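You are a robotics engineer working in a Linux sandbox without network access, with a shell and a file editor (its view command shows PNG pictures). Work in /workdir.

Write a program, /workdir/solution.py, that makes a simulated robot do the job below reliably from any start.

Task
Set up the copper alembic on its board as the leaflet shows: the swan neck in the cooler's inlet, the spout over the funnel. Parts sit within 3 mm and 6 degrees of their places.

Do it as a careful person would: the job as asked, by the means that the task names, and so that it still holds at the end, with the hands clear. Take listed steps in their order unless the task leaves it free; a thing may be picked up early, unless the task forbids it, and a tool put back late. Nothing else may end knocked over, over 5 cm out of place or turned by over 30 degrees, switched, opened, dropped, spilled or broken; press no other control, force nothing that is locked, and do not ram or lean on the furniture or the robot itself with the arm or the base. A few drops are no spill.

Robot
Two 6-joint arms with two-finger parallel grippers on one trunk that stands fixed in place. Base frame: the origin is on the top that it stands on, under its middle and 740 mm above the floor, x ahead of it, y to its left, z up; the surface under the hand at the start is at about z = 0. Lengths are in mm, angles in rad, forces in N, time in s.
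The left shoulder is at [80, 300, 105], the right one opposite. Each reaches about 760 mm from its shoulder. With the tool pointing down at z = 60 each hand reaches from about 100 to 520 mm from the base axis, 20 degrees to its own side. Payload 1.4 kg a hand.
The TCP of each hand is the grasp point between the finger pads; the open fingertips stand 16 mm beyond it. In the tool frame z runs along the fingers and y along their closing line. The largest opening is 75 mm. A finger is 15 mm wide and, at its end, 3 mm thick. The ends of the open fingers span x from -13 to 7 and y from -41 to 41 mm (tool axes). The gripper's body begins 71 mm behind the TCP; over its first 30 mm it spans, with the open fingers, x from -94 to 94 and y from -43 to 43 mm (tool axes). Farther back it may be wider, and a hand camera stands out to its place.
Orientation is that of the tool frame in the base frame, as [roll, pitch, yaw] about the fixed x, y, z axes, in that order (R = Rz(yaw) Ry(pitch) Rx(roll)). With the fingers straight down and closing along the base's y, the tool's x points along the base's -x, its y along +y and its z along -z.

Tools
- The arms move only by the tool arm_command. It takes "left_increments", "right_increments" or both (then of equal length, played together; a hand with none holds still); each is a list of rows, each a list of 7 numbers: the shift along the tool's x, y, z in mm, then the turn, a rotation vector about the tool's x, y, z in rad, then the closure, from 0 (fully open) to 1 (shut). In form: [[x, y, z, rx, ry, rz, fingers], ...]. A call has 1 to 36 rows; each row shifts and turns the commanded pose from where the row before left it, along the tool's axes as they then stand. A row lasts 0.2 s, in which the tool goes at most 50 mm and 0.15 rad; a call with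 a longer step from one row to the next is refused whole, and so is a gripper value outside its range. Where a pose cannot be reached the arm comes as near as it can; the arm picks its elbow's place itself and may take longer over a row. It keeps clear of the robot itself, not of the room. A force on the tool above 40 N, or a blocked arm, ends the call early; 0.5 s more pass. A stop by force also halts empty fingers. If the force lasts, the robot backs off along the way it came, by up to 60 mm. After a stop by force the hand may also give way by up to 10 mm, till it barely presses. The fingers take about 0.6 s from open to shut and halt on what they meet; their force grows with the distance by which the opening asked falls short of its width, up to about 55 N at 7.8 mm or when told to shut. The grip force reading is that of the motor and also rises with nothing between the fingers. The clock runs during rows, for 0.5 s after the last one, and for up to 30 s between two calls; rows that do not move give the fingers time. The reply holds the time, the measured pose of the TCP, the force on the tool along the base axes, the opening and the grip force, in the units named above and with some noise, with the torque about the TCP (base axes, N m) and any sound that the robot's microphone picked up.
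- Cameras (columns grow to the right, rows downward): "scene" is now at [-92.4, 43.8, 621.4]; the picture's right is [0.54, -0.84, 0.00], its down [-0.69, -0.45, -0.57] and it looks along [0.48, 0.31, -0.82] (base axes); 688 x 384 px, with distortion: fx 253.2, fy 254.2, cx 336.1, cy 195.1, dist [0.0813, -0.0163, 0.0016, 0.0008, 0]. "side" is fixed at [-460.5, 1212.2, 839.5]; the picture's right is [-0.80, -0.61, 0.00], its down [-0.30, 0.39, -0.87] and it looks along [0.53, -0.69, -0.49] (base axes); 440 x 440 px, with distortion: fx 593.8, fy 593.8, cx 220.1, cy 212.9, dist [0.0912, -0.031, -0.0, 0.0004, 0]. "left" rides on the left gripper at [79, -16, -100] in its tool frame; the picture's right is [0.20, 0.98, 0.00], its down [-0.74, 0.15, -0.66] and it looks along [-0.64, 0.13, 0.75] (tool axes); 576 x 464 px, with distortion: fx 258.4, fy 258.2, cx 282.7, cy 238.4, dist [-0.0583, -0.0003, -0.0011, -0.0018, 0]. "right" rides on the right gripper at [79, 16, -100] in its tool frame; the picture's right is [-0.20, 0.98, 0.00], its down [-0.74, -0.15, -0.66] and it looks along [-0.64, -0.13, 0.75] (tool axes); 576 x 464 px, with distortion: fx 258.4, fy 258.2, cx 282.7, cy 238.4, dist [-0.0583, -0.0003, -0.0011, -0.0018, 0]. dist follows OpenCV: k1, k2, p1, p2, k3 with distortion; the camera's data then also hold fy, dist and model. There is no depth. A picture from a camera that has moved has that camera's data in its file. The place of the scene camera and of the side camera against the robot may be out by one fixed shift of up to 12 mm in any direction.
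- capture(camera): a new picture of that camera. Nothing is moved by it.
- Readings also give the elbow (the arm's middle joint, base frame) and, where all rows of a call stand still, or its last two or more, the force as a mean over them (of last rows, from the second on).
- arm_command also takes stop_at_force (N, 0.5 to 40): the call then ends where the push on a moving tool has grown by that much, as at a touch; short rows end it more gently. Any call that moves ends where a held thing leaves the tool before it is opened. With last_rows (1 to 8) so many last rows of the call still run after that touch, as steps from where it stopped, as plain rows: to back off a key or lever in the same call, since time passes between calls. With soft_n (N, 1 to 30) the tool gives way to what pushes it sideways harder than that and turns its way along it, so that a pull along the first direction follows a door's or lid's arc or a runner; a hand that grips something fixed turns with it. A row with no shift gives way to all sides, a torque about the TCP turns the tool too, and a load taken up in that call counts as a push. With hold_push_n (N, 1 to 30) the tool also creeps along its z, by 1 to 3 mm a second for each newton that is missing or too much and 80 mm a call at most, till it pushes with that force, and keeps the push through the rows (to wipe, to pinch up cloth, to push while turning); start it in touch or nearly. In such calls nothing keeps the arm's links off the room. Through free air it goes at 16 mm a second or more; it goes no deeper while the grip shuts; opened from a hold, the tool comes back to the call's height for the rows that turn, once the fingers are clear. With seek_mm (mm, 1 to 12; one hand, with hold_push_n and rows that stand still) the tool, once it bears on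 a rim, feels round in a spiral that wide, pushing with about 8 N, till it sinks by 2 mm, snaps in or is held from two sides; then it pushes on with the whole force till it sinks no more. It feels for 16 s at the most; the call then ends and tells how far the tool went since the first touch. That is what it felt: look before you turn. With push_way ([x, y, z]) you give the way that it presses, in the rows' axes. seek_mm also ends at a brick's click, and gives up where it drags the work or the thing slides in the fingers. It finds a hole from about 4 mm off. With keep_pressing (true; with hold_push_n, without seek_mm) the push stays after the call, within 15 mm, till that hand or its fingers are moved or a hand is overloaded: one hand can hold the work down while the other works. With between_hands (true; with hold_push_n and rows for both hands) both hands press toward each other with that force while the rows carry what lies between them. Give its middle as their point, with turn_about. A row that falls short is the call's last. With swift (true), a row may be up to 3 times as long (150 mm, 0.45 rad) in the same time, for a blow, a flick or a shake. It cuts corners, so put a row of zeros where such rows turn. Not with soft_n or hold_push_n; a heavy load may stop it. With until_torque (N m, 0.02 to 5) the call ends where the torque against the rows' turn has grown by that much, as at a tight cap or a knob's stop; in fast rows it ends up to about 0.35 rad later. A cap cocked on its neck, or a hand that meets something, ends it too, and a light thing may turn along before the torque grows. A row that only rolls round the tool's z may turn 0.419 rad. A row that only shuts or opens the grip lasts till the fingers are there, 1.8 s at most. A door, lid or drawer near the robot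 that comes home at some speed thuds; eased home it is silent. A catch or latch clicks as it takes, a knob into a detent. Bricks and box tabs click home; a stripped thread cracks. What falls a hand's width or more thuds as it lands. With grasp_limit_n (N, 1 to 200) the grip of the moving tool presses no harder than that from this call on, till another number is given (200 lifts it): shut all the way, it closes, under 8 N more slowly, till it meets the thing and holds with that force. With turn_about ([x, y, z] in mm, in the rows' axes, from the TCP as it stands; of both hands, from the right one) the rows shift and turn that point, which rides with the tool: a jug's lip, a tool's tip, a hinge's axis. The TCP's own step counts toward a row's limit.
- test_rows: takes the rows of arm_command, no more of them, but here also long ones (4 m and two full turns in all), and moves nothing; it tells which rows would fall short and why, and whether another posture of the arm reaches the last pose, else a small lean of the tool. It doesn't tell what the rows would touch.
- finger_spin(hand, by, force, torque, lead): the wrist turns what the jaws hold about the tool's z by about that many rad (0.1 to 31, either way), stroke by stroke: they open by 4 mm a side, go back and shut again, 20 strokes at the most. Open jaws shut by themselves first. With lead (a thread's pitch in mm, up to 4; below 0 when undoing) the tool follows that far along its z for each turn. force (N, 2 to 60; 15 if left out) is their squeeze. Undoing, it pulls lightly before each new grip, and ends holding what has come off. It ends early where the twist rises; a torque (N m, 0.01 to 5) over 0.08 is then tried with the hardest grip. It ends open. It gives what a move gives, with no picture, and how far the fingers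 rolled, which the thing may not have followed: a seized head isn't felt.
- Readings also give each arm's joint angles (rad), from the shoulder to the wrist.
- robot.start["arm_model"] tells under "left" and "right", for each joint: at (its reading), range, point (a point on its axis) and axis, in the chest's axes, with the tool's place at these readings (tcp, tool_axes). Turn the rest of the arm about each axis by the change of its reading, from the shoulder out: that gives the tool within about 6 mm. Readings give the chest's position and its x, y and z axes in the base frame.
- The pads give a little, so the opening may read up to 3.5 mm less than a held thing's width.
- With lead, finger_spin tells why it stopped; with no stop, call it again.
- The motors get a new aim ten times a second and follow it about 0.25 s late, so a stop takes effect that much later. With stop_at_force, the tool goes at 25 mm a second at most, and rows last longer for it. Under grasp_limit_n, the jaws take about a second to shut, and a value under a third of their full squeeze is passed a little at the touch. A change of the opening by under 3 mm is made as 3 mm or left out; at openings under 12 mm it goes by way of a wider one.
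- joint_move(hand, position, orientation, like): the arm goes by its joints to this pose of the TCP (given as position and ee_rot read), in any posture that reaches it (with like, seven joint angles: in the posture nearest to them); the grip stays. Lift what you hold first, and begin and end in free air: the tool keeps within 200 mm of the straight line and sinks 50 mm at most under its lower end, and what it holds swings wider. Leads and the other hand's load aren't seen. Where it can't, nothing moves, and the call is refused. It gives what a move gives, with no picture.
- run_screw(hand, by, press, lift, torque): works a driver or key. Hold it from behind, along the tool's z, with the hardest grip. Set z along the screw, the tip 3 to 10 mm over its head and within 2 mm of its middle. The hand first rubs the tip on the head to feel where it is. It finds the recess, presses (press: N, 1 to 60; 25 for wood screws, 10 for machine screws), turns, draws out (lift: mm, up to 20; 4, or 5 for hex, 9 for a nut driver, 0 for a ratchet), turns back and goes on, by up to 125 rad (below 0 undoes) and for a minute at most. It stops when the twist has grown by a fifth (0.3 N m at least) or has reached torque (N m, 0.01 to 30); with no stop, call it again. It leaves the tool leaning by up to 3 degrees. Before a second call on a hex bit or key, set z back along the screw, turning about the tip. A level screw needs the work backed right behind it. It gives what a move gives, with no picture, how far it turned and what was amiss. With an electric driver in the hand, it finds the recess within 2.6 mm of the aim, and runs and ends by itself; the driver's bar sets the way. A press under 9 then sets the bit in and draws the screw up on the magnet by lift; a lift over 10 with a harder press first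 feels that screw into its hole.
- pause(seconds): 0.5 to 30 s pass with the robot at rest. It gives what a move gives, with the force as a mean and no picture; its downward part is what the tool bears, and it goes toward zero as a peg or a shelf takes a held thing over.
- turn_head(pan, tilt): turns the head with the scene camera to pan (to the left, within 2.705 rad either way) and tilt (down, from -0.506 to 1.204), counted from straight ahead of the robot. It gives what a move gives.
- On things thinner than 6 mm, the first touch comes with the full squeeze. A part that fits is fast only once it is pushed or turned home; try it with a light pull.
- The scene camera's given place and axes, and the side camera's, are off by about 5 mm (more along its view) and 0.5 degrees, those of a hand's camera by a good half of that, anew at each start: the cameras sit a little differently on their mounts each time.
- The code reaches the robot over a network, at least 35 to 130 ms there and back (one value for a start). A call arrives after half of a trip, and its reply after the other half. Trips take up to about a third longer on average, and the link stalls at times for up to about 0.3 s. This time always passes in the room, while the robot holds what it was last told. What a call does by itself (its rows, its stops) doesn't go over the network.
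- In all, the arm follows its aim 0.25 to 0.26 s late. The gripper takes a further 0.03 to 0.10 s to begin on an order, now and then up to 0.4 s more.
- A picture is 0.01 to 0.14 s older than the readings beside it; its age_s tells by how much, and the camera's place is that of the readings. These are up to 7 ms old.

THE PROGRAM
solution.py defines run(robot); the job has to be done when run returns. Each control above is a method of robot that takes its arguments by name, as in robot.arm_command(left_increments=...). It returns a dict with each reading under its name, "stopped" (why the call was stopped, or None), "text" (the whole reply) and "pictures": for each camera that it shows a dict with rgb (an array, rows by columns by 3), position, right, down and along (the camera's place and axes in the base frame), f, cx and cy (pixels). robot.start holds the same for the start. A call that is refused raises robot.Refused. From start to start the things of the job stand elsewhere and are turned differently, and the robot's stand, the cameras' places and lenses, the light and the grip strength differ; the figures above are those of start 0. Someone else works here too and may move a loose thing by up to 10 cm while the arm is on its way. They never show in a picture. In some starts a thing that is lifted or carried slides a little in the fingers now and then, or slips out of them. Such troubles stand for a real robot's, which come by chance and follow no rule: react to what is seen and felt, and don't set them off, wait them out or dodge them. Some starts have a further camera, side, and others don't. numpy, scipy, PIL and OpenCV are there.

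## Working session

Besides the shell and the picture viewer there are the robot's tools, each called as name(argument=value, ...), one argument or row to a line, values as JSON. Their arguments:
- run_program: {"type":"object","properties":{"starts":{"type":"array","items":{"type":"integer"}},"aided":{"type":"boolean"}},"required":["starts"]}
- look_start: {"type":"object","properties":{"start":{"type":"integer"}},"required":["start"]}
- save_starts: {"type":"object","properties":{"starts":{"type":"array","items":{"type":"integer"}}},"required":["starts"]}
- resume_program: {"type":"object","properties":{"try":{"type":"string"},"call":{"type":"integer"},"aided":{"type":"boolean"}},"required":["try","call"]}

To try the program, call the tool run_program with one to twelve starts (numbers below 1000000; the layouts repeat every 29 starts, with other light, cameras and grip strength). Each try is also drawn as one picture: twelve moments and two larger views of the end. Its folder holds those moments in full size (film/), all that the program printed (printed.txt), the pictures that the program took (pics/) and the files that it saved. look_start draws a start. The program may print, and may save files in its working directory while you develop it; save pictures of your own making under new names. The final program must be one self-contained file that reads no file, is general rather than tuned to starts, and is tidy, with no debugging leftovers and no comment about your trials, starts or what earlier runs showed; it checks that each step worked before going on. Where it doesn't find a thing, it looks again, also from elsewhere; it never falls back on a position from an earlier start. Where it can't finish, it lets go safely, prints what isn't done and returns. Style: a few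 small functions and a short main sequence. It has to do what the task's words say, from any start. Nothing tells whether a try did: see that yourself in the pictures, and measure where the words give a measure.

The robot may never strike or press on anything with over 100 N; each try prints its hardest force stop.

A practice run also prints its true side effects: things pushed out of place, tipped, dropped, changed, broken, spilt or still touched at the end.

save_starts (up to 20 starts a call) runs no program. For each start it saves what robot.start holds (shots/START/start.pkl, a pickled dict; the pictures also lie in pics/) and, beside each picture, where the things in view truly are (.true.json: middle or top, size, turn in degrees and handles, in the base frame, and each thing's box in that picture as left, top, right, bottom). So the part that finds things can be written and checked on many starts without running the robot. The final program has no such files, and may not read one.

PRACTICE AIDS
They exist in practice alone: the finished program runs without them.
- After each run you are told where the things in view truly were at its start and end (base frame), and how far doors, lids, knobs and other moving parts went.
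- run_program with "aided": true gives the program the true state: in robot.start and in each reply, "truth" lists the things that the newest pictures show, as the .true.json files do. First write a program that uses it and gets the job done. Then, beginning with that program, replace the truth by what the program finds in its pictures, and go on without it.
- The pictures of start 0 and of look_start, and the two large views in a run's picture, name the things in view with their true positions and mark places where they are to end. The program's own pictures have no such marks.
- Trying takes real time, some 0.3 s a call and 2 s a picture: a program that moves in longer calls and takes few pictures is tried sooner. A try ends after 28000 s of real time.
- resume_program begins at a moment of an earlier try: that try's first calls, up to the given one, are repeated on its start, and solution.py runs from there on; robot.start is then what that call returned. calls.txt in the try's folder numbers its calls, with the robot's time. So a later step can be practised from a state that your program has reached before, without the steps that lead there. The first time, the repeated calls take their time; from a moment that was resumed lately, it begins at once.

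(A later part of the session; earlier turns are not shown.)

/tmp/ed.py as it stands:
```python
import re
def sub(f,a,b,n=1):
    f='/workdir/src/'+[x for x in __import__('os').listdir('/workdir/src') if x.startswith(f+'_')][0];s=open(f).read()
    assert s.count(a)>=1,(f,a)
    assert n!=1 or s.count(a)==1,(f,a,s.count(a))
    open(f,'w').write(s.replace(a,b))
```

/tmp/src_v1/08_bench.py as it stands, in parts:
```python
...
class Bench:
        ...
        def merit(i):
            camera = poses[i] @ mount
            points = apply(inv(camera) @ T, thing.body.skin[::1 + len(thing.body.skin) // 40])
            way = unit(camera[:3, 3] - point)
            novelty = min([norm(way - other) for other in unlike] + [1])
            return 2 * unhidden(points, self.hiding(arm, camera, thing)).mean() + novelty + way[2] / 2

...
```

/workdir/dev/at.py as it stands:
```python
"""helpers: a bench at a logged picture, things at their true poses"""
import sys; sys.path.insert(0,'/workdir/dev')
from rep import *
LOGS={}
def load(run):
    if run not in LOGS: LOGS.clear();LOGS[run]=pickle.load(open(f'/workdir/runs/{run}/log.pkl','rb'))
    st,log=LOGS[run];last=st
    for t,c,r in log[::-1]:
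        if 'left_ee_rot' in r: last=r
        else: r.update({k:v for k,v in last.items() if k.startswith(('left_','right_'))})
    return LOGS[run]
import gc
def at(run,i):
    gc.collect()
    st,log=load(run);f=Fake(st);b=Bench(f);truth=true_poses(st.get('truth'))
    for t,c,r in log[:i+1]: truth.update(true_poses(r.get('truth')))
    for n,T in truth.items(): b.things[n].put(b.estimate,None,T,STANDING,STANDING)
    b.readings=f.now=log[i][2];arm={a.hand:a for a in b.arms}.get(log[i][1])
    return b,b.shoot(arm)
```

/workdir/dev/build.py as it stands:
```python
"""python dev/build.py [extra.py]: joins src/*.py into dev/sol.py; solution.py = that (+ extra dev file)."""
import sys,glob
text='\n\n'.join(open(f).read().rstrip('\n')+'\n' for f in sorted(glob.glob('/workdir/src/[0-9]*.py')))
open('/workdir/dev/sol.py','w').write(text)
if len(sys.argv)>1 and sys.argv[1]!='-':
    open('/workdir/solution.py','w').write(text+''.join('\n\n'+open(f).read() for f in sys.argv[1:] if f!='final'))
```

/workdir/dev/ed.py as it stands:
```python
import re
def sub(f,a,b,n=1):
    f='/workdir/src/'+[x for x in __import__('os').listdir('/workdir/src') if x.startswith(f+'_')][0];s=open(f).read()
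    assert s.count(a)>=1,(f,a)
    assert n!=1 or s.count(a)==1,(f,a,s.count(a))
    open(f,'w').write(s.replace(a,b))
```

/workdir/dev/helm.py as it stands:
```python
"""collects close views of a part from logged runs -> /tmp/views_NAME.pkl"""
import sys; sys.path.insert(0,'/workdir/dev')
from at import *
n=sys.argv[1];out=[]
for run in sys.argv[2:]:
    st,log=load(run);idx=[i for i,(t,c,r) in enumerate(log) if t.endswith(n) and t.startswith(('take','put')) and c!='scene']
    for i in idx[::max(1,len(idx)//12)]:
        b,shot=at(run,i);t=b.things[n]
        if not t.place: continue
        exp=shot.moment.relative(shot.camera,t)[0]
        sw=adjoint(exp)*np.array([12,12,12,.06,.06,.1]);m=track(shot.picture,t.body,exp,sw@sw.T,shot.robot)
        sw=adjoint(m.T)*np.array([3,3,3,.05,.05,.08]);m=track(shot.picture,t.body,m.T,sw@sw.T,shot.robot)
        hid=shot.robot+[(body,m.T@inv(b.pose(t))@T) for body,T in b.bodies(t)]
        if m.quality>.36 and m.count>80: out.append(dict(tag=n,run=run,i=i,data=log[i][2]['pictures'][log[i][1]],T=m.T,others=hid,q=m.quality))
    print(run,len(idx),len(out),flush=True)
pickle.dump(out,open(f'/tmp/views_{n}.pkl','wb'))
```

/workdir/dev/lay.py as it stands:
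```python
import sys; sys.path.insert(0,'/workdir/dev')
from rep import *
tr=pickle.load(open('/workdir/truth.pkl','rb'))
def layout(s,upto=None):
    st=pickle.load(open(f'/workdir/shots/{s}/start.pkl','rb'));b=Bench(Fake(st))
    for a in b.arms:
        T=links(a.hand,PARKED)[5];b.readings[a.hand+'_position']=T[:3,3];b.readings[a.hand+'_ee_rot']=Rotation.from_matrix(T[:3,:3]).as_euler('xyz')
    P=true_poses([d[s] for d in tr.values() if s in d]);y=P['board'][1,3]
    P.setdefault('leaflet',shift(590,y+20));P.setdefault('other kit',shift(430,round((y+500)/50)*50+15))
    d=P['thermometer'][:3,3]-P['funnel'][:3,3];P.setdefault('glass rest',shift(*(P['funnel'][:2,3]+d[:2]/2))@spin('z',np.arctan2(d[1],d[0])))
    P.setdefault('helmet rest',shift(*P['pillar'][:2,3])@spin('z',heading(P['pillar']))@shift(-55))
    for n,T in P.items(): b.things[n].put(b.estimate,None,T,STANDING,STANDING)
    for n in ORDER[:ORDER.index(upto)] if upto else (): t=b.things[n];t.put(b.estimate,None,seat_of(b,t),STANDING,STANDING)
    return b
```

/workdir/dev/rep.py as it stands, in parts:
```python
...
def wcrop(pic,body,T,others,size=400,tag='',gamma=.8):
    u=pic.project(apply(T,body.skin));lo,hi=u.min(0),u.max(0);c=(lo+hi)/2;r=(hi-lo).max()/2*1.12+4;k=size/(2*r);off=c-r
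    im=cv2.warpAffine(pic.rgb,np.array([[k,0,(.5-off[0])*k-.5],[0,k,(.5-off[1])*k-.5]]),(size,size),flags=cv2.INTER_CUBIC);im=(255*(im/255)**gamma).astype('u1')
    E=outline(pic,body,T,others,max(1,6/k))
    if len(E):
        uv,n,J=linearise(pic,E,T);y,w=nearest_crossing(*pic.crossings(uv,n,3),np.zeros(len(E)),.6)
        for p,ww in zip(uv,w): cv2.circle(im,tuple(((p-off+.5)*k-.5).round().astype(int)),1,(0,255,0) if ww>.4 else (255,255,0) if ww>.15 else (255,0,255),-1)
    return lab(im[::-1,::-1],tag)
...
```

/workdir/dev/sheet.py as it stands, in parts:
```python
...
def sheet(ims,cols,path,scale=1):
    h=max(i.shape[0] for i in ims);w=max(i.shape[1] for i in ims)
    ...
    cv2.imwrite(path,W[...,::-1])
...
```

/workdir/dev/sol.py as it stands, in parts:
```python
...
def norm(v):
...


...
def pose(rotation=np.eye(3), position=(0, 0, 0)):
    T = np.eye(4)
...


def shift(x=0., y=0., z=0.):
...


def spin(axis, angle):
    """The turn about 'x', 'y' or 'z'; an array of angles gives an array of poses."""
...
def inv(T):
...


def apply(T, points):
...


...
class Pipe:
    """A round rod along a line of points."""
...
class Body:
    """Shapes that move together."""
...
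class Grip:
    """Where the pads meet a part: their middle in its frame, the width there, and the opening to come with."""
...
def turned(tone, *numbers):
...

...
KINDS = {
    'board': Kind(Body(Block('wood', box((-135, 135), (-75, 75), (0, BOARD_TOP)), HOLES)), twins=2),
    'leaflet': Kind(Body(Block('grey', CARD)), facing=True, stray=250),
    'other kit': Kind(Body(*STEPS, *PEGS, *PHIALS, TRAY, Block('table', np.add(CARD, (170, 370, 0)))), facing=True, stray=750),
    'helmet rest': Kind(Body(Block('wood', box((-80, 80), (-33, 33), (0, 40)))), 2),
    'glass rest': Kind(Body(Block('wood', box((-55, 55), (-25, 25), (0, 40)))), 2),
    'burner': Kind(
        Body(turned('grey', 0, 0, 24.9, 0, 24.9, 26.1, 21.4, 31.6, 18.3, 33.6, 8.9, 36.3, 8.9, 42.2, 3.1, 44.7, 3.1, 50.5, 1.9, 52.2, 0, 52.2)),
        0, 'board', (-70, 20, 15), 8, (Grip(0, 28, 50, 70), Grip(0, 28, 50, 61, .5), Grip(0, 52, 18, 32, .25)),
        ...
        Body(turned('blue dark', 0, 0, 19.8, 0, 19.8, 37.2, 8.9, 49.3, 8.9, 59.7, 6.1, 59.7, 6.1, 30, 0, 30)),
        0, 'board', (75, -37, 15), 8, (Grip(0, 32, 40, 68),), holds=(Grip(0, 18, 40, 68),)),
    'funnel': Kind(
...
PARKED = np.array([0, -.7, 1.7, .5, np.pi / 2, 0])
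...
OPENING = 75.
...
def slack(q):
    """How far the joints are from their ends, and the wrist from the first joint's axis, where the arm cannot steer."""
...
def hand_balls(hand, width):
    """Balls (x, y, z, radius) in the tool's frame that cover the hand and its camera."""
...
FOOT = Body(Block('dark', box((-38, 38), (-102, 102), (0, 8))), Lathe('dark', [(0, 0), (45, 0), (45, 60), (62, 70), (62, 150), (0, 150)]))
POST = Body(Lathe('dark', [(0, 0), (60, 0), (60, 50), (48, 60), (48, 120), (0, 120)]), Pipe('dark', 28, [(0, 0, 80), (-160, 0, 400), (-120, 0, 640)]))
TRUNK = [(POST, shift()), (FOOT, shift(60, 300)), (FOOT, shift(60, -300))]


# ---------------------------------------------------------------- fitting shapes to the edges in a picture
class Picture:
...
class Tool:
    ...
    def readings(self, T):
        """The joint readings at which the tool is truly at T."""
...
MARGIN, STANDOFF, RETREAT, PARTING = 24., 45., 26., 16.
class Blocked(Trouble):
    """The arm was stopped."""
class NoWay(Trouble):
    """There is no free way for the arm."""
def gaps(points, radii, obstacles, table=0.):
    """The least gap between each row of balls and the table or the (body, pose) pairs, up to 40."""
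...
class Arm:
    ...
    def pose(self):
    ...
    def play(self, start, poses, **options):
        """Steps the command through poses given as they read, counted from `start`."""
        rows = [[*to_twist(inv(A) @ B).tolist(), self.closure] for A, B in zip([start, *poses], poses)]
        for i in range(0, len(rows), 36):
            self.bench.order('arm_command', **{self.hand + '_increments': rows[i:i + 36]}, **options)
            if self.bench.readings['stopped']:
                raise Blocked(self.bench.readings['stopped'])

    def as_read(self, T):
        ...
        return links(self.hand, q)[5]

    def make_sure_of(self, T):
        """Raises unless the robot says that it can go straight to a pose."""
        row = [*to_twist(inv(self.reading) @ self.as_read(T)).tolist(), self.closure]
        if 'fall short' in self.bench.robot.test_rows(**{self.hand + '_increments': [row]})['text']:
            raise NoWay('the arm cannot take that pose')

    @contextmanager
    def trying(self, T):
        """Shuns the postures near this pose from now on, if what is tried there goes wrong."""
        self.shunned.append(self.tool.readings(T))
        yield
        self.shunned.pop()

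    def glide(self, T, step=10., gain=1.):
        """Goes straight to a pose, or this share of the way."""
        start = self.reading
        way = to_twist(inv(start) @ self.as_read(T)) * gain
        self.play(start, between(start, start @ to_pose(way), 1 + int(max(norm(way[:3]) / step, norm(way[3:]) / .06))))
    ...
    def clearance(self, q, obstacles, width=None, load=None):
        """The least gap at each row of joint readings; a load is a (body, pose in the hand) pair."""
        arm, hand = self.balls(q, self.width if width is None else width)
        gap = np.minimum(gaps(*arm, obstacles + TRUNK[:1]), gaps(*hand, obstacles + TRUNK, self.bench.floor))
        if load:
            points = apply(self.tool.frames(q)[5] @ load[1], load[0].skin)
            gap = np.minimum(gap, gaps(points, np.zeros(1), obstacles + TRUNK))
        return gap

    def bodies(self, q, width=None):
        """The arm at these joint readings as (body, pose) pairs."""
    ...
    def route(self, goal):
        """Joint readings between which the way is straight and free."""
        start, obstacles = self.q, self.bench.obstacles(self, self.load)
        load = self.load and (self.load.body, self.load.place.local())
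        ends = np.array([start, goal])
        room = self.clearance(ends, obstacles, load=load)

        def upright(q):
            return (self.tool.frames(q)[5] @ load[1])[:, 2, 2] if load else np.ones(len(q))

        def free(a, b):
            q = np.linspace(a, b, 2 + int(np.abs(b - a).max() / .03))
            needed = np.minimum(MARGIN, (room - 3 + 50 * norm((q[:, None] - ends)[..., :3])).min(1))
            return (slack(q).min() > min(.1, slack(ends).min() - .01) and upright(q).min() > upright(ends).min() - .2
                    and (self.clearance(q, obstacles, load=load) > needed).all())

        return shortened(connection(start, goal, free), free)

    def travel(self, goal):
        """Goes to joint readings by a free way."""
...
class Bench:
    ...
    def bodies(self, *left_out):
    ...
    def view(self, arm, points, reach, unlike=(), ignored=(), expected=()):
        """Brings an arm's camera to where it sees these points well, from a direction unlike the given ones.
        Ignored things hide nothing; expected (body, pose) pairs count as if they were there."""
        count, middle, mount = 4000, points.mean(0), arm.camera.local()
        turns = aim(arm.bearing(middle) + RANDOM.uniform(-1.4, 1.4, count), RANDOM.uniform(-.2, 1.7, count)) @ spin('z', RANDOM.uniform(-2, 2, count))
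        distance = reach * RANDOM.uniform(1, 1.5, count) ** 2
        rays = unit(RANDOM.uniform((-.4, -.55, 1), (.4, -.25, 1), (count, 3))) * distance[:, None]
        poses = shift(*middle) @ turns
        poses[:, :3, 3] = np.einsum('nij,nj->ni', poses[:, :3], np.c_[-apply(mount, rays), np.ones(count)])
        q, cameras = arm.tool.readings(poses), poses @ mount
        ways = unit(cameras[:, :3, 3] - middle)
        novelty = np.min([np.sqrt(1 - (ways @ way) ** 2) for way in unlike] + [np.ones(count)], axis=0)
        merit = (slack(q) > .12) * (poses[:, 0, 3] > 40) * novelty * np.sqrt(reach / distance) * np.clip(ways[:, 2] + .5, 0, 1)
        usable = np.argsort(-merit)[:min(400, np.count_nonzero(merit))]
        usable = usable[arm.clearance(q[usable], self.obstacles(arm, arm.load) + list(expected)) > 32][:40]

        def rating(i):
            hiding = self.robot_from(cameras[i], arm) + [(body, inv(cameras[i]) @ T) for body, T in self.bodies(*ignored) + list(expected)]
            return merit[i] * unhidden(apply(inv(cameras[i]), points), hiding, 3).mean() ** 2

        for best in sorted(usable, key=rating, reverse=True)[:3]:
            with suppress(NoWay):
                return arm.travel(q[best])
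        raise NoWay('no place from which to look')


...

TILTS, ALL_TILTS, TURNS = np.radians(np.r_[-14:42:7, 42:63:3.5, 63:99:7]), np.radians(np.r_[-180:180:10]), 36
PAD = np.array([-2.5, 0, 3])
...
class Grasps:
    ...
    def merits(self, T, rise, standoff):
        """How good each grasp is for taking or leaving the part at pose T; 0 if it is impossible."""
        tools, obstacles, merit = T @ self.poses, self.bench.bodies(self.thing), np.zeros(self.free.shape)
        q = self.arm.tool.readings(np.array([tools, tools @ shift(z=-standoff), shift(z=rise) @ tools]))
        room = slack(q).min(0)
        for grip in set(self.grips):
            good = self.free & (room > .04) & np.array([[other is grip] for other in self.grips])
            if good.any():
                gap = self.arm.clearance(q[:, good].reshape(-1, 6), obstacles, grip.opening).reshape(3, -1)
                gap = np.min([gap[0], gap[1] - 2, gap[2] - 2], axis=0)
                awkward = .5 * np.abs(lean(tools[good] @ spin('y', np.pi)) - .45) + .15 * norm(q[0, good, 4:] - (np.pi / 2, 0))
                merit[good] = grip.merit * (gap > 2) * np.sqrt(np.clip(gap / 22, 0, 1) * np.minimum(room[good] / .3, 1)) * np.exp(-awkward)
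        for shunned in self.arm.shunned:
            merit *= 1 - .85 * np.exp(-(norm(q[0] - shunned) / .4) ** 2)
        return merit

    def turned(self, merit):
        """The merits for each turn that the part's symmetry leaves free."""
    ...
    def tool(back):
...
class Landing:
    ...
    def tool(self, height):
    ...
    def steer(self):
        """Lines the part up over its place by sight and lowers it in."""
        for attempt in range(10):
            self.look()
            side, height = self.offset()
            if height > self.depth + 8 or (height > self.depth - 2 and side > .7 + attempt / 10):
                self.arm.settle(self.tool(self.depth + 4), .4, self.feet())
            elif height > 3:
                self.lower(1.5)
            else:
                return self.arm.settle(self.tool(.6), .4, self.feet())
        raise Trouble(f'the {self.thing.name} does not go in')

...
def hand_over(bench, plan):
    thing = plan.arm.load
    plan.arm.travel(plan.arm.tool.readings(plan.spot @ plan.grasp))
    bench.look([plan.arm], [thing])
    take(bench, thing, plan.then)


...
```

View /tmp/a.png

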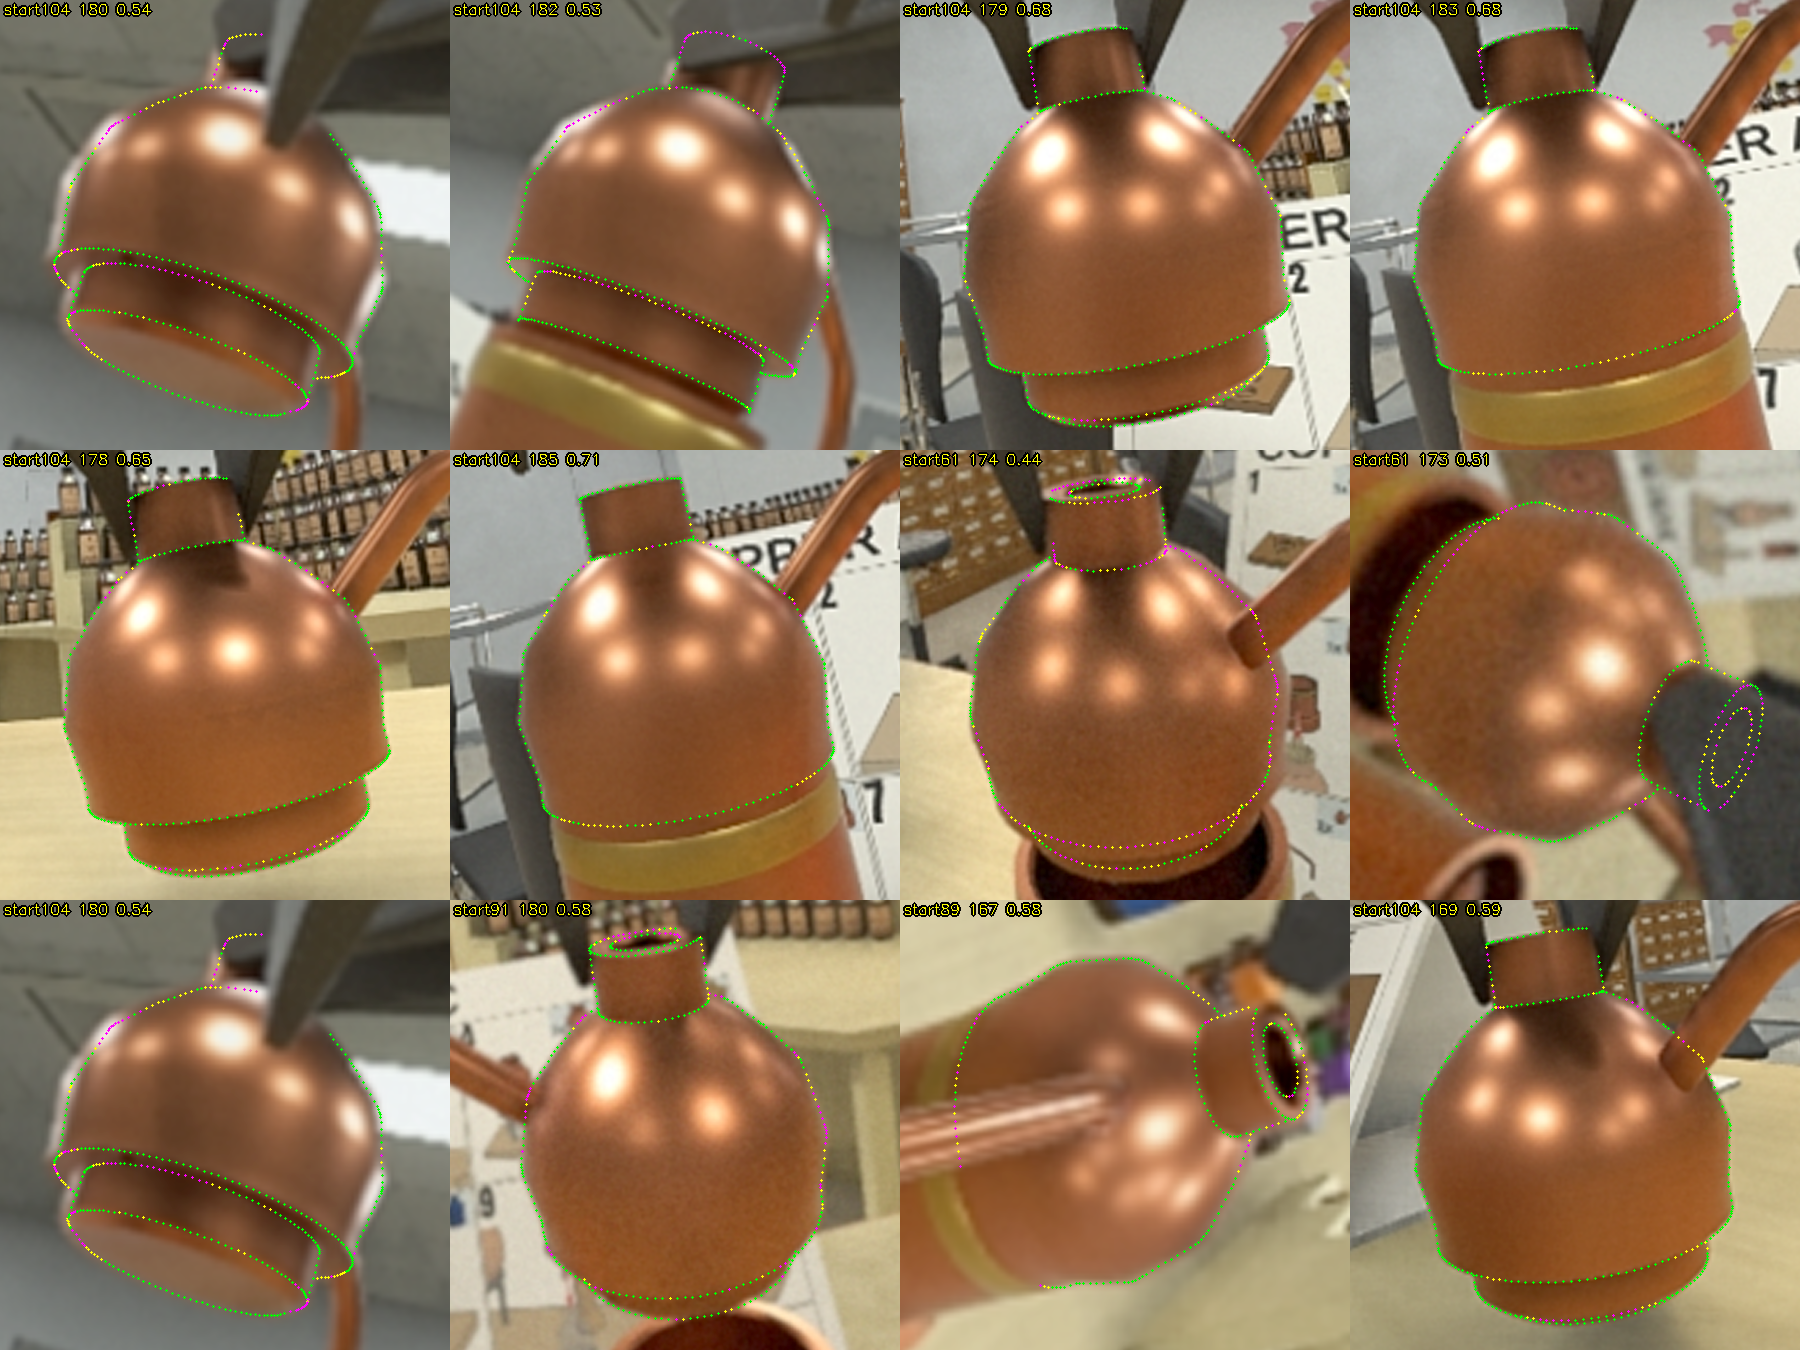

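```bash
cd /workdir; cat > /tmp/e.py <<'E'
import sys; sys.path.insert(0,'/workdir/dev')
from ed import sub
sub('03',"""        Body(turned('copper', 0, 0, 20, 0, 22, 2.2, 22, 14.5, 28.1, 14.5, 28.1, 30.3, 26.5, 38.6, 21.1, 45.6, 15.3, 51.6, 10.4, 54.3,
                    10.4, 66, 6.8, 66, 6.8, 10, 0, 10),
             Pipe('copper wood', 3.8, [(20, 0, 35.5), (41, 0, 54.6), (49, 0, 59.9), (58, 0, 60.2), (131, 0, 38.8), (139, 0, 34.7),
                                  (143.9, 0, 27), (145.3, 0, 21.6), (145.3, 0, -11)])),""",
"""        Body(turned('copper', 0, 4, 19, 4, 21.3, 5.8, 21.3, 14, 26.8, 14, 26.8, 17.8, 28.8, 28, 26, 39.6, 20.6, 46, 14.9, 51.6, 10.3, 54.1,
                    10.3, 66, 6.4, 66, 6.4, 10, 0, 10),
             Pipe('copper wood', 3.8, [(20, 0, 35.1), (41, 0, 54.3), (49, 0, 59.3), (58, 0, 59.8), (131, 0, 38.4), (139, 0, 33.9),
                                       (143.9, 0, 27), (145.3, 0, 21.6), (145.3, 0, -10)])),""")
sub('03',"(shift(z=2.2) @ spin('y', -.1), shift(z=22) @ spin('y', .06))","(shift(z=-1.8) @ spin('y', -.104), shift(z=19.6) @ spin('y', .045))")
E
python /tmp/e.py; python dev/build.py; export OMP_NUM_THREADS=1 OPENBLAS_NUM_THREADS=1; ulimit -v 1900000
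sed -i "s/t.startswith(('take','put')) and c/t.startswith('put') and c/; s/len(idx)\/\/12/len(idx)\/\/8/" dev/helm.py
(for n in pot sieve column pillar burner; do timeout 280 python dev/helm.py $n 023_start95 023_start104 023_start110 023_start89 023_start91 | tail -1; done) > /tmp/o1 2>&1 &
(for n in bottle funnel cooler thermometer tripod; do timeout 280 python dev/helm.py $n 023_start104 023_start110 023_start89 023_start91 021_start82 | tail -1; done) > /tmp/o2 2>&1; wait; cat /tmp/o1 /tmp/o2
cat > /tmp/hv.py <<'E'
import sys; sys.path.insert(0,'/workdir/dev')
from rep import *
ims=[]
for n in 'burner pot sieve column pillar bottle funnel cooler thermometer tripod'.split():
    V=pickle.load(open(f'/tmp/views_{n}.pkl','rb'));B=KINDS[n].body
    def el(v): e=inv(v['T'])[:3,3];return np.degrees(np.arctan2(e[2],norm(e[:2])))+norm(e)/20
    print(n,len(V),np.percentile([v['q'] for v in V],[10,50,90]).round(2))
    V.sort(key=el)
    ims+=[wcrop(Picture(v['data']),B,v['T'],v['others'],400,'%s %d q%.2f'%(v['run'][9:],v['i'],v['q'])) for v in V[:3:2]]
sheet(ims,5,'/tmp/a.png',1)
E
timeout 200 python /tmp/hv.py
```

```text
023_start91 8 42
023_start91 8 33
023_start91 10 46
023_start91 10 40
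023_start91 10 26
021_start82 12 41
021_start82 8 33
021_start82 12 47
021_start82 8 34
021_start82 8 50
burner 26 [0.46 0.58 0.65]
pot 42 [0.54 0.6  0.71]
sieve 33 [0.48 0.57 0.69]
column 46 [0.53 0.59 0.68]
pillar 40 [0.61 0.64 0.7 ]
bottle 41 [0.49 0.59 0.65]
funnel 33 [0.4  0.49 0.63]
cooler 47 [0.54 0.6  0.69]
thermometer 34 [0.43 0.58 0.67]
tripod 50 [0.66 0.72 0.81]
```

View /tmp/a.png

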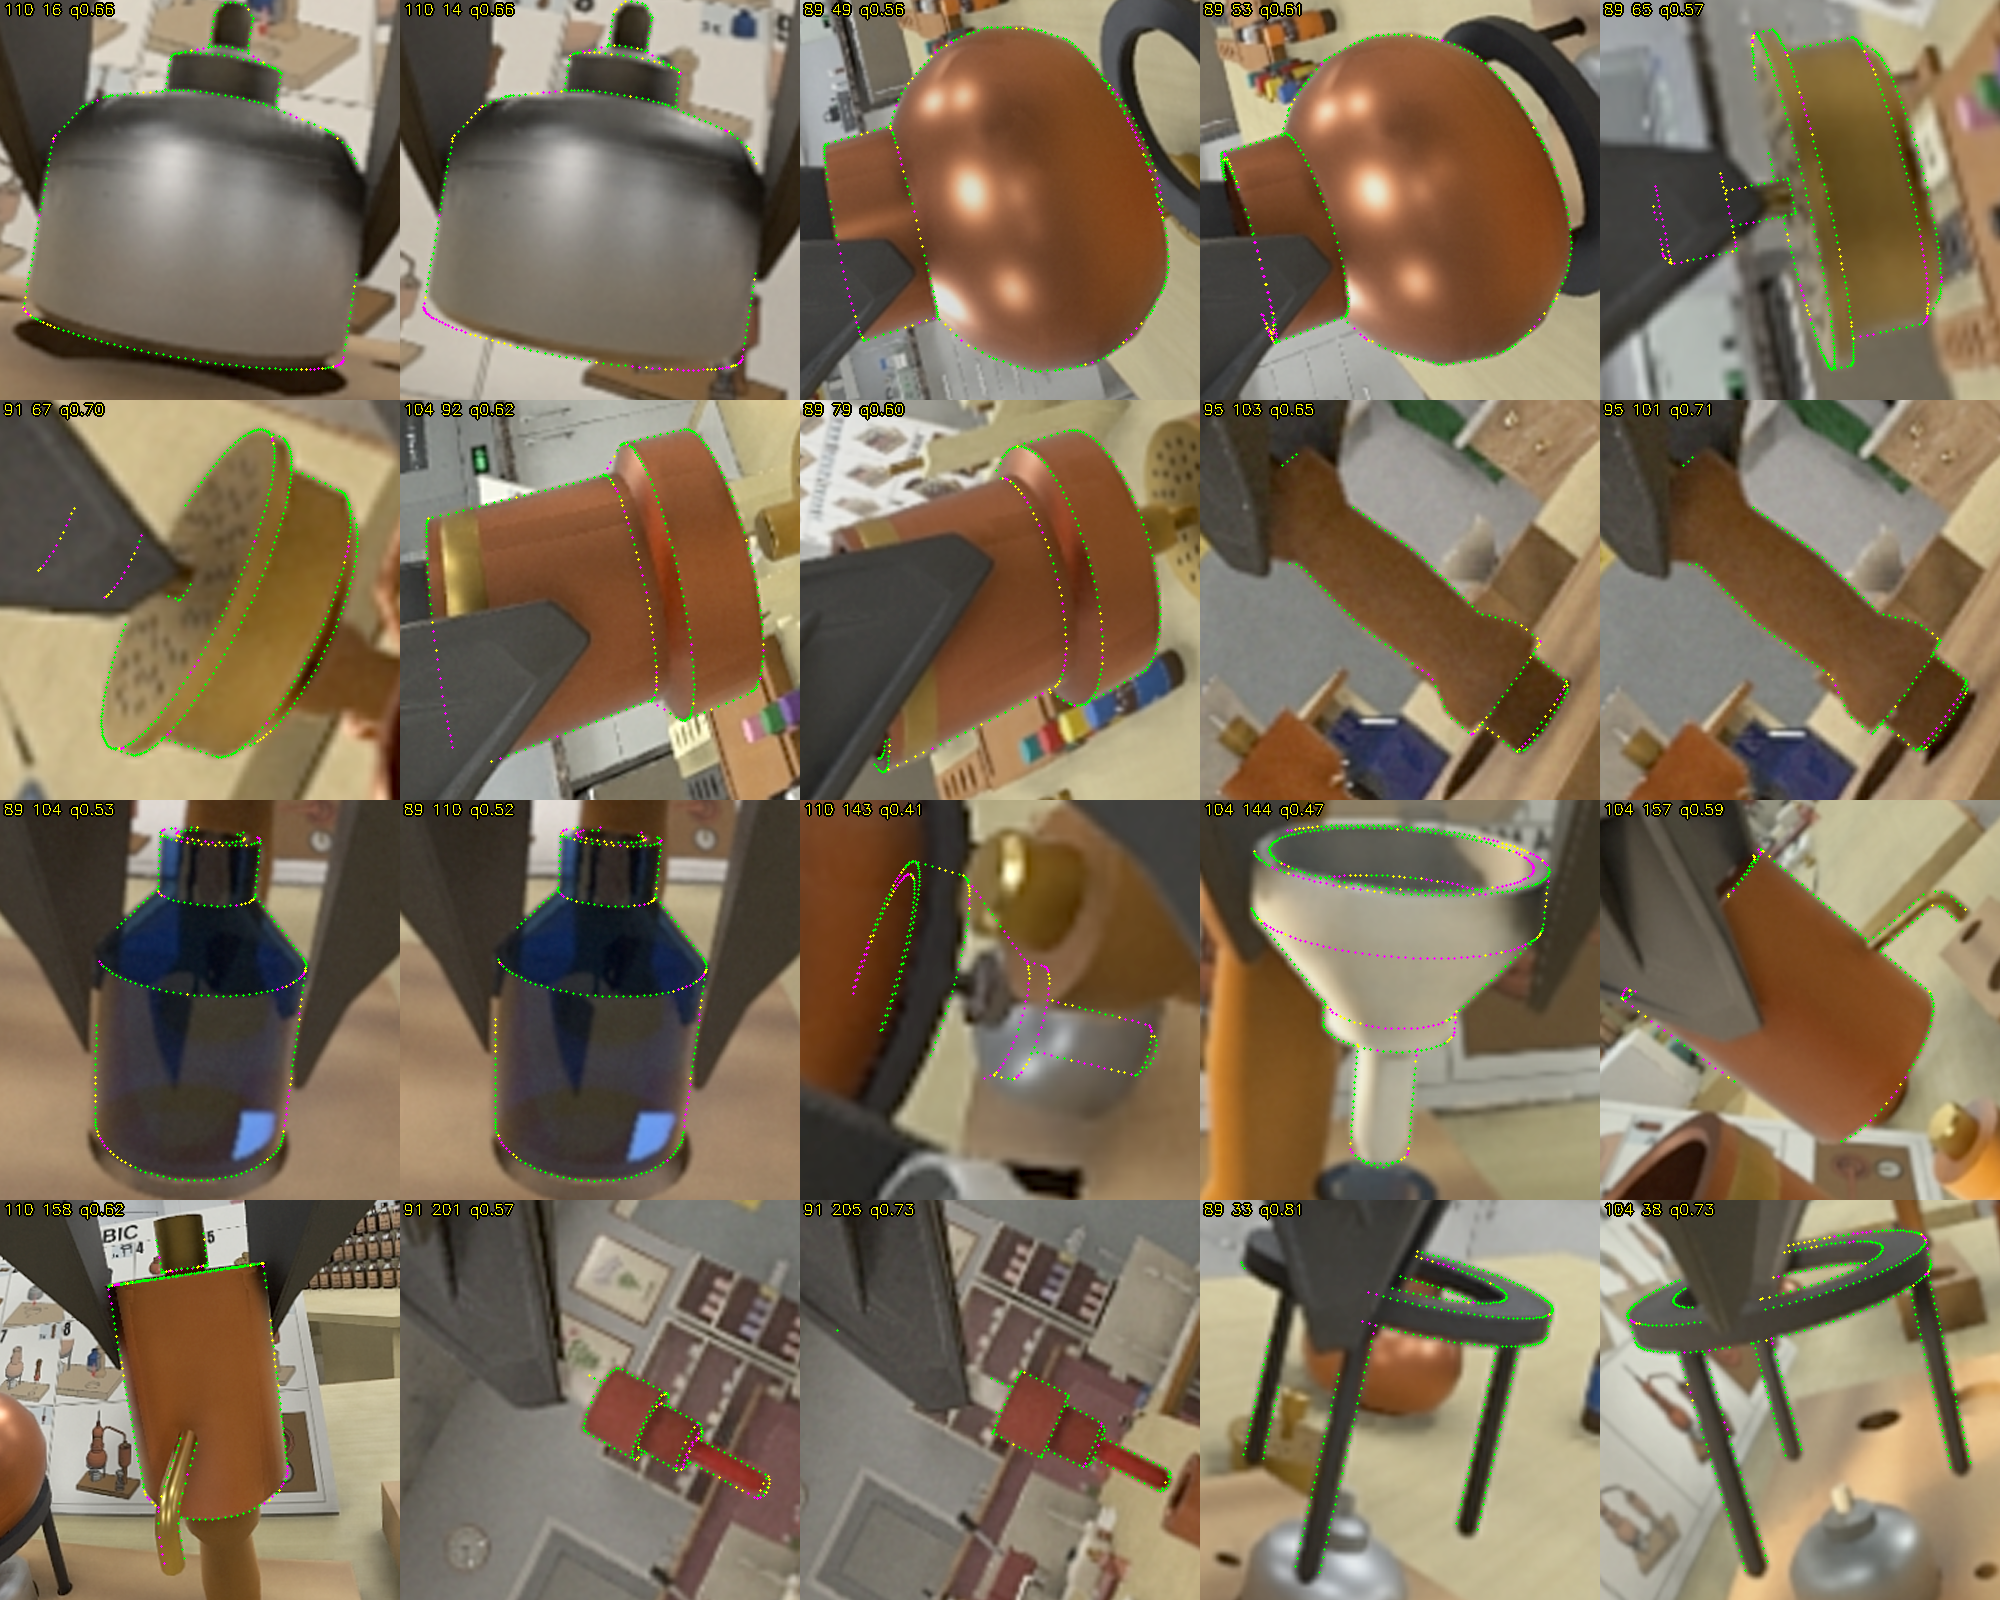

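```bash
cd /workdir; grep -n "26.8, 14" src/03_parts.py
```

```text
107:        Body(turned('copper', 0, 4, 19, 4, 21.3, 5.8, 21.3, 14, 26.8, 14, 26.8, 17.8, 28.8, 28, 26, 39.6, 20.6, 46, 14.9, 51.6, 10.3, 54.1,
```

```bash
cd /workdir; for r in runs/019* runs/021* runs/023*; do echo "$r $(grep -c 'out of reach' $r/printed.txt) $(grep -v 'in reach\|out of reach' $r/printed.txt | grep '^   \[' | sed 's/.*\] //' | sort | uniq -c | sort -rn | head -4 | tr -s ' ' | tr '\n' ';' | cut -c1-200)"; done; grep -h 'out of reach' runs/019*/printed.txt runs/021*{82,72,66}/printed.txt runs/023*{104,110,89,91}/printed.txt | cut -c1-200 | head -12
```

```text
runs/019_start61 0 
runs/019_start63 0 
runs/019_start65 0 
runs/019_start75 3  1 stopped in row 10 (left hand): the held thing left the tool; the commanded pose is now the measured one;
runs/021_start66 0 
runs/021_start72 0 
runs/021_start73 57  1 stopped in row 7 (left hand): the held thing left the tool; the commanded pose is now the measured one;
runs/021_start82 0 
runs/023_start102 0  2 right hand would fall short: row 1 (row 1: the arm would meet the robot's body; short by 40.0 mm and 0.017 rad; no clear posture reaches the last pose from here); 2 right hand would fall short: row
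runs/023_start104 0  1 heard: thud | stopped in row 8 (right hand): the held thing left the tool; the commanded pose is now the measured one;
runs/023_start110 0 
runs/023_start89 0 
runs/023_start91 0 
runs/023_start95 9  1 heard: thud;
   [50 seek other kit] right hand out of reach, approached as far as the arm can: row 31 (row 31: the arm would meet the other arm; short by 11.0 mm and 0.017 rad)
   [141 put tripod] right hand out of reach, approached as far as the arm can: row 15 (row 15: the arm can't take that pose from this posture; short by 22.0 mm and 0.052 rad)
tripod: out of reach
```

```bash
cd /workdir; cat > /tmp/k.py <<'E'
import sys; sys.path.insert(0,'/workdir/dev')
from rep import *
import re
from collections import Counter
D=[(q,T,w,t) for q,T,w,t in pickle.load(open('runs/024_start0/self.pkl','rb'))]
D2=pickle.load(open('runs/022_start0/self.pkl','rb'))
print(len(D),len(D2));print(Counter(re.sub(r'[-\d.]+','#',o[3])[:170] for o in D).most_common(5));print(Counter(re.sub(r'[-\d.]+','#',o[3])[:170] for o in D2).most_common(5))
E
export OMP_NUM_THREADS=1; ulimit -v 1900000; timeout 100 python /tmp/k.py; python - <<'E'
import pickle,numpy as np
tr=pickle.load(open('/workdir/truth.pkl','rb'))
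for n,d in tr.items():
    for s,t in d.items():
        c=t['centre']
        for y in (300,-300):
            r=np.hypot(c[0]-60,c[1]-y)
            if r<175 and s<29: print(n,s,c[:2],round(r))
E
```

```text
900 690
[('every row is in reach', 577), ("right hand would fall short: row # (row #: the arm would meet the robot's body; short by # mm and # rad; no clear posture reaches the last pose from here)", 172), ("right hand would fall short: row # (row #: the arm would meet the robot's body; short by # mm and # rad; no clear posture reaches the last pose from here; it does with th", 146), ("right hand would fall short: row # (row #: the arm would meet the robot's body; short by # mm and # rad; another posture of the arm reaches the last pose)", 5)]
[('every row is in reach', 639), ("right hand would fall short: row # (row #: the arm would meet the robot's body; short by # mm and # rad; no clear posture reaches the last pose from here; it does with th", 21), ('right hand would fall short: row # (row #: joint # at its end (# is at the shoulder); short by # mm and # rad; another posture of the arm reaches the last pose)', 16), ("right hand would fall short: row # (row #: the arm would meet the robot's body; short by # mm and # rad; no clear posture reaches the last pose from here)", 8), ("right hand would fall short: row # (row #: the arm would meet the robot's body; short by # mm and # rad; another posture of the arm reaches the last pose)", 5)]
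spirit burner 0 [119.0, 429.0] 142
spirit burner 1 [205.0, 308.0] 145
spirit burner 3 [141.0, -157.0] 164
spirit burner 7 [205.0, 392.0] 172
spirit burner 9 [201.0, 341.0] 147
spirit burner 10 [161.0, -244.0] 115
spirit burner 11 [49.0, -131.0] 169
spirit burner 20 [134.0, 426.0] 146
spirit burner 21 [59.0, -134.0] 166
spirit burner 22 [184.0, 257.0] 131
spirit burner 27 [124.0, 391.0] 111
spirit burner 28 [165.0, 248.0] 117
burner tripod 17 [195.0, 204.0] 166
burner tripod 25 [71.0, -134.0] 166
copper pot 1 [167.0, 438.0] 175
copper pot 3 [152.0, 188.0] 145
herb sieve 2 [173.0, 433.0] 175
herb sieve 26 [159.0, 169.0] 164
herb column 7 [200.0, 288.0] 141
herb column 14 [196.0, 281.0] 137
receiver bottle 4 [164.0, -306.0] 104
receiver bottle 10 [145.0, -406.0] 136
receiver bottle 15 [76.0, -440.0] 141
receiver bottle 25 [186.0, -226.0] 146
receiver bottle 27 [69.0, -133.0] 167
small funnel 11 [172.0, -370.0] 132
small funnel 15 [201.0, -366.0] 156
small funnel 17 [191.0, -244.0] 142
coil cooler 18 [211.0, -240.0] 162
swan neck helmet 5 [227.0, -317.0] 168
still thermometer 5 [146.0, -155.0] 169
still thermometer 7 [162.0, -185.0] 154
still thermometer 14 [145.0, -193.0] 137
still thermometer 17 [201.0, -303.0] 141
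glass rest 7 [152.0, -157.0] 170
```

```bash
cd /workdir; cat > /tmp/k.py <<'E'
import sys; sys.path.insert(0,'/workdir/dev')
from rep import *
D=pickle.load(open('runs/024_start0/self.pkl','rb'))+[(q,T,75,t) for q,T,g,t in pickle.load(open('runs/022_start0/self.pkl','rb')) if 'at its end' not in t]
D=[d for d in D if 'another posture' not in d[3]]
bad=np.array(['body' in d[3] for d in D]);P=[];
n=max(len(hand_balls('right',w)) for w in (30,68,75))
for q,T,w,t in D:
    H=hand_balls('right',w);P.append(np.c_[apply(T,H[:,:3])-(60,-300,0),H[:,3]])
P=np.array(P);print(P.shape,bad.sum())
res=[]
for hx,hy,z in product((0,10,20,30),range(40,110,8),range(0,70,10)):
    g=(norm(P[...,:3]-np.clip(P[...,:3],(-hx,-hy,-50),(hx,hy,z)))-P[...,3]).min(1)
    R=np.percentile(g[bad],98);res.append(((g[~bad]>R).mean(),hx,hy,z,R,np.mean((g[:900]>R)[~bad[:900]])))
for r in sorted(res)[::-1][:5]+[r for r in sorted(res)[::-1] if r[1]==0][:3]: print(np.round(r,2))
E
export OMP_NUM_THREADS=1; ulimit -v 1900000; timeout 300 python /tmp/k.py
```

```text
(1563, 162, 4) 347
[ 0.97 10.   80.   50.   31.14  0.96]
[ 0.96  0.   72.   40.   43.48  0.94]
[ 0.96  0.   64.   50.   47.97  0.96]
[ 0.96  0.   72.   50.   41.54  0.94]
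[ 0.95  0.   64.   40.   50.59  0.93]
[ 0.96  0.   72.   40.   43.48  0.94]
[ 0.96  0.   64.   50.   47.97  0.96]
[ 0.96  0.   72.   50.   41.54  0.94]
```

```bash
cd /workdir; cat > /tmp/e.py <<'E'
import sys; sys.path.insert(0,'/workdir/dev')
from ed import sub
sub('03',"turned('grey', 0, 0, 24.9, 0, 24.9, 26.1,","turned('grey', 0, 0, 23.4, 0, 24.9, 1.5, 24.9, 26.1,")
sub('03',"(Grip(0, 32, 40, 68),), holds=(Grip(0, 18, 40, 68),)),","(Grip(0, 32, 40, 68), Grip(0, 32, 40, 53, .5), Grip(0, 61, 18, 32, .3)),\n        holds=(Grip(0, 18, 40, 68),)),")
sub('04',"TRUNK = [(POST, shift()), (FOOT, shift(60, 300)), (FOOT, shift(60, -300))]",
"""TRUNK = [(POST, shift()), (FOOT, shift(60, 300)), (FOOT, shift(60, -300))]
GUARD = Body(Pipe('dark', 43, [(0, -72, 35), (0, 72, 35)]))  # the room round a foot into which the robot lets no hand
GUARDS = [(GUARD, T) for _, T in TRUNK[1:]]""")
sub('07',"gaps(*hand, obstacles + TRUNK, self.bench.floor))","gaps(*hand, obstacles + TRUNK + GUARDS, self.bench.floor))")
sub('07',"""            if self.bench.readings['stopped']:
                raise Blocked(self.bench.readings['stopped'])
""","""            if self.bench.readings['stopped'] or 'out of reach' in self.bench.readings['text']:
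                raise Blocked(self.bench.readings['stopped'] or 'the arm fell short')
""")
sub('07',"""    @contextmanager
    def trying(self, T):
        \"\"\"Shuns the postures near this pose from now on, if what is tried there goes wrong.\"\"\"
""","""    def make_room(self, T):
        \"\"\"Has the other arm, if it is idle, turn as far aside as this one needs at a pose.\"\"\"
        other, balls = self.bench.other(self), self.balls(self.tool.readings(T), OPENING)
        stands = [other.q] + [np.r_[turn, PARKED[1:]] for turn in (0, -.7, -1.4)]
        room = [min(MARGIN + 8, *(gaps(*part, other.bodies(q), -np.inf) for part in balls)) for q in stands]
        if np.argmax(room) and not other.load:
            other.travel(stands[np.argmax(room)])

    @contextmanager
    def trying(self, T):
        \"\"\"Makes room for a pose, and shuns the postures near it from now on if what is tried there goes wrong.\"\"\"
""")
sub('07',"""        self.shunned.append(self.tool.readings(T))
        yield
""","""        self.shunned.append(self.tool.readings(T))
        self.make_room(T)
        yield
""")
sub('07',"""        room = self.clearance(ends, obstacles, load=load)
""","""        room = self.clearance(ends, obstacles, load=load)
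        if room[1] < -3:
            raise NoWay('the place is taken')
""")
sub('10',"np.r_[-14:42:7,","np.r_[-35:42:7,")
sub('10',"""        room = slack(q).min(0)
        for grip in set(self.grips):
            good = self.free & (room > .04) &""","""        room, (least_room, least_gap) = slack(q).min(0), (.015, .5) if self.arm.load is self.thing else (.04, 2)
        for grip in set(self.grips):
            good = self.free & (room > least_room) &""")
sub('10',"""                merit[good] = grip.merit * (gap > 2) * np.sqrt(np.clip(gap / 22, 0, 1) * np.minimum(room[good] / .3, 1)) * np.exp(-awkward)
""","""                ease = (gap > least_gap) * np.clip(gap / 22, 0, 1) * np.minimum(room[good] / .3, 1)
                merit[good] = grip.merit * np.sqrt(ease) * np.exp(-awkward)
""")
sub('11',"""            if height > self.depth + 8 or (height > self.depth - 2 and side > .7 + attempt / 10):
""","""            allowed = 6 if not self.support else .7 + attempt / 10 if height > self.depth - 2 else 3.5
            if height > self.depth + 8 or side > allowed:
""")
sub('11',"""    thing = plan.arm.load
    plan.arm.travel(plan.arm.tool.readings(plan.spot @ plan.grasp))
""","""    thing, T = plan.arm.load, plan.spot @ plan.grasp
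    with plan.arm.trying(T):
        plan.arm.travel(plan.arm.tool.readings(T))
""")
sub('12',"""            with suppress(NoWay):
                arm.travel(PARKED)
""","""            with suppress(NoWay):
                arm.travel(PARKED)
""")
E
python /tmp/e.py; python dev/build.py; export OMP_NUM_THREADS=1 OPENBLAS_NUM_THREADS=1; ulimit -v 1900000
(timeout 500 python dev/plan2.py 4,10,15,25,27 bottle; timeout 200 python dev/plan2.py 0,1,10,22,27,28,20,9 burner) > /tmp/o1 2>&1 &
(timeout 200 python dev/plan2.py 11,15,17 funnel;timeout 200 python dev/plan2.py 5,7,14,17 thermometer; timeout 200 python dev/plan2.py 8,24 helmet cooler column sieve pot ) > /tmp/o2 2>&1; wait; cat /tmp/o1 /tmp/o2
```

```text
4 bottle r(z32 t14 m0.36) SEAT0.52 4s
10 bottle r(z32 t21 m0.47) SEAT0.75 4s
15 bottle r(z32 t21 m0.60) SEAT0.77 3s
25 bottle r(z32 t28 m0.66) SEAT0.76 3s
27 bottle r(z32 t28 m0.67) SEAT0.80 4s
0 burner l(z28 t14 m0.51) SEAT0.68 3s
1 burner l(z28 t21 m0.58) SEAT0.70 3s
10 burner r(z28 t21 m0.56) SEAT0.70 4s
22 burner l(z28 t21 m0.57) SEAT0.70 3s
27 burner l(z28 t28 m0.46) SEAT0.73 3s
28 burner l(z28 t28 m0.53) SEAT0.71 3s
20 burner l(z28 t7 m0.57) SEAT0.70 2s
9 burner l(z28 t28 m0.58) SEAT0.71 3s
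11 funnel r(z44 t14 m0.57) SEAT0.84 1s
15 funnel r(z44 t21 m0.65) SEAT0.87 1s
17 funnel l(z44 t35 m0.67) SEAT0.88 1s
5 thermometer l(z68 t49 m0.76) SEAT0.87 2s
7 thermometer l(z68 t49 m0.78) SEAT0.87 2s
14 thermometer l(z68 t56 m0.75) SEAT0.87 2s
17 thermometer l(z68 t49 m0.77) SEAT0.87 1s
8 helmet r(z70 t49 m0.29) spot0.31 r(z33 t42 m0.37) SEAT0.48 45s
8 cooler r(z64 t28 m0.43) spot0.47 r(z64 t28 m0.83) SEAT0.84 4s
8 column r(z50 t35 m0.61) SEAT0.65 1s
8 sieve r(z39.5 t35 m0.56) SEAT0.59 1s
8 pot r(z90 t28 m0.75) SEAT0.77 1s
24 helmet r(z70 t52 m0.25) spot0.28 l(z70 t21 m0.38) spot0.38 r(z70 t46 m0.48) SEAT0.57 52s
24 cooler r(z64 t28 m0.45) spot0.48 r(z64 t35 m0.77) SEAT0.84 4s
24 column r(z50 t35 m0.70) SEAT0.73 1s
24 sieve r(z39.5 t35 m0.54) SEAT0.64 1s
24 pot r(z90 t28 m0.82) SEAT0.83 1s
```

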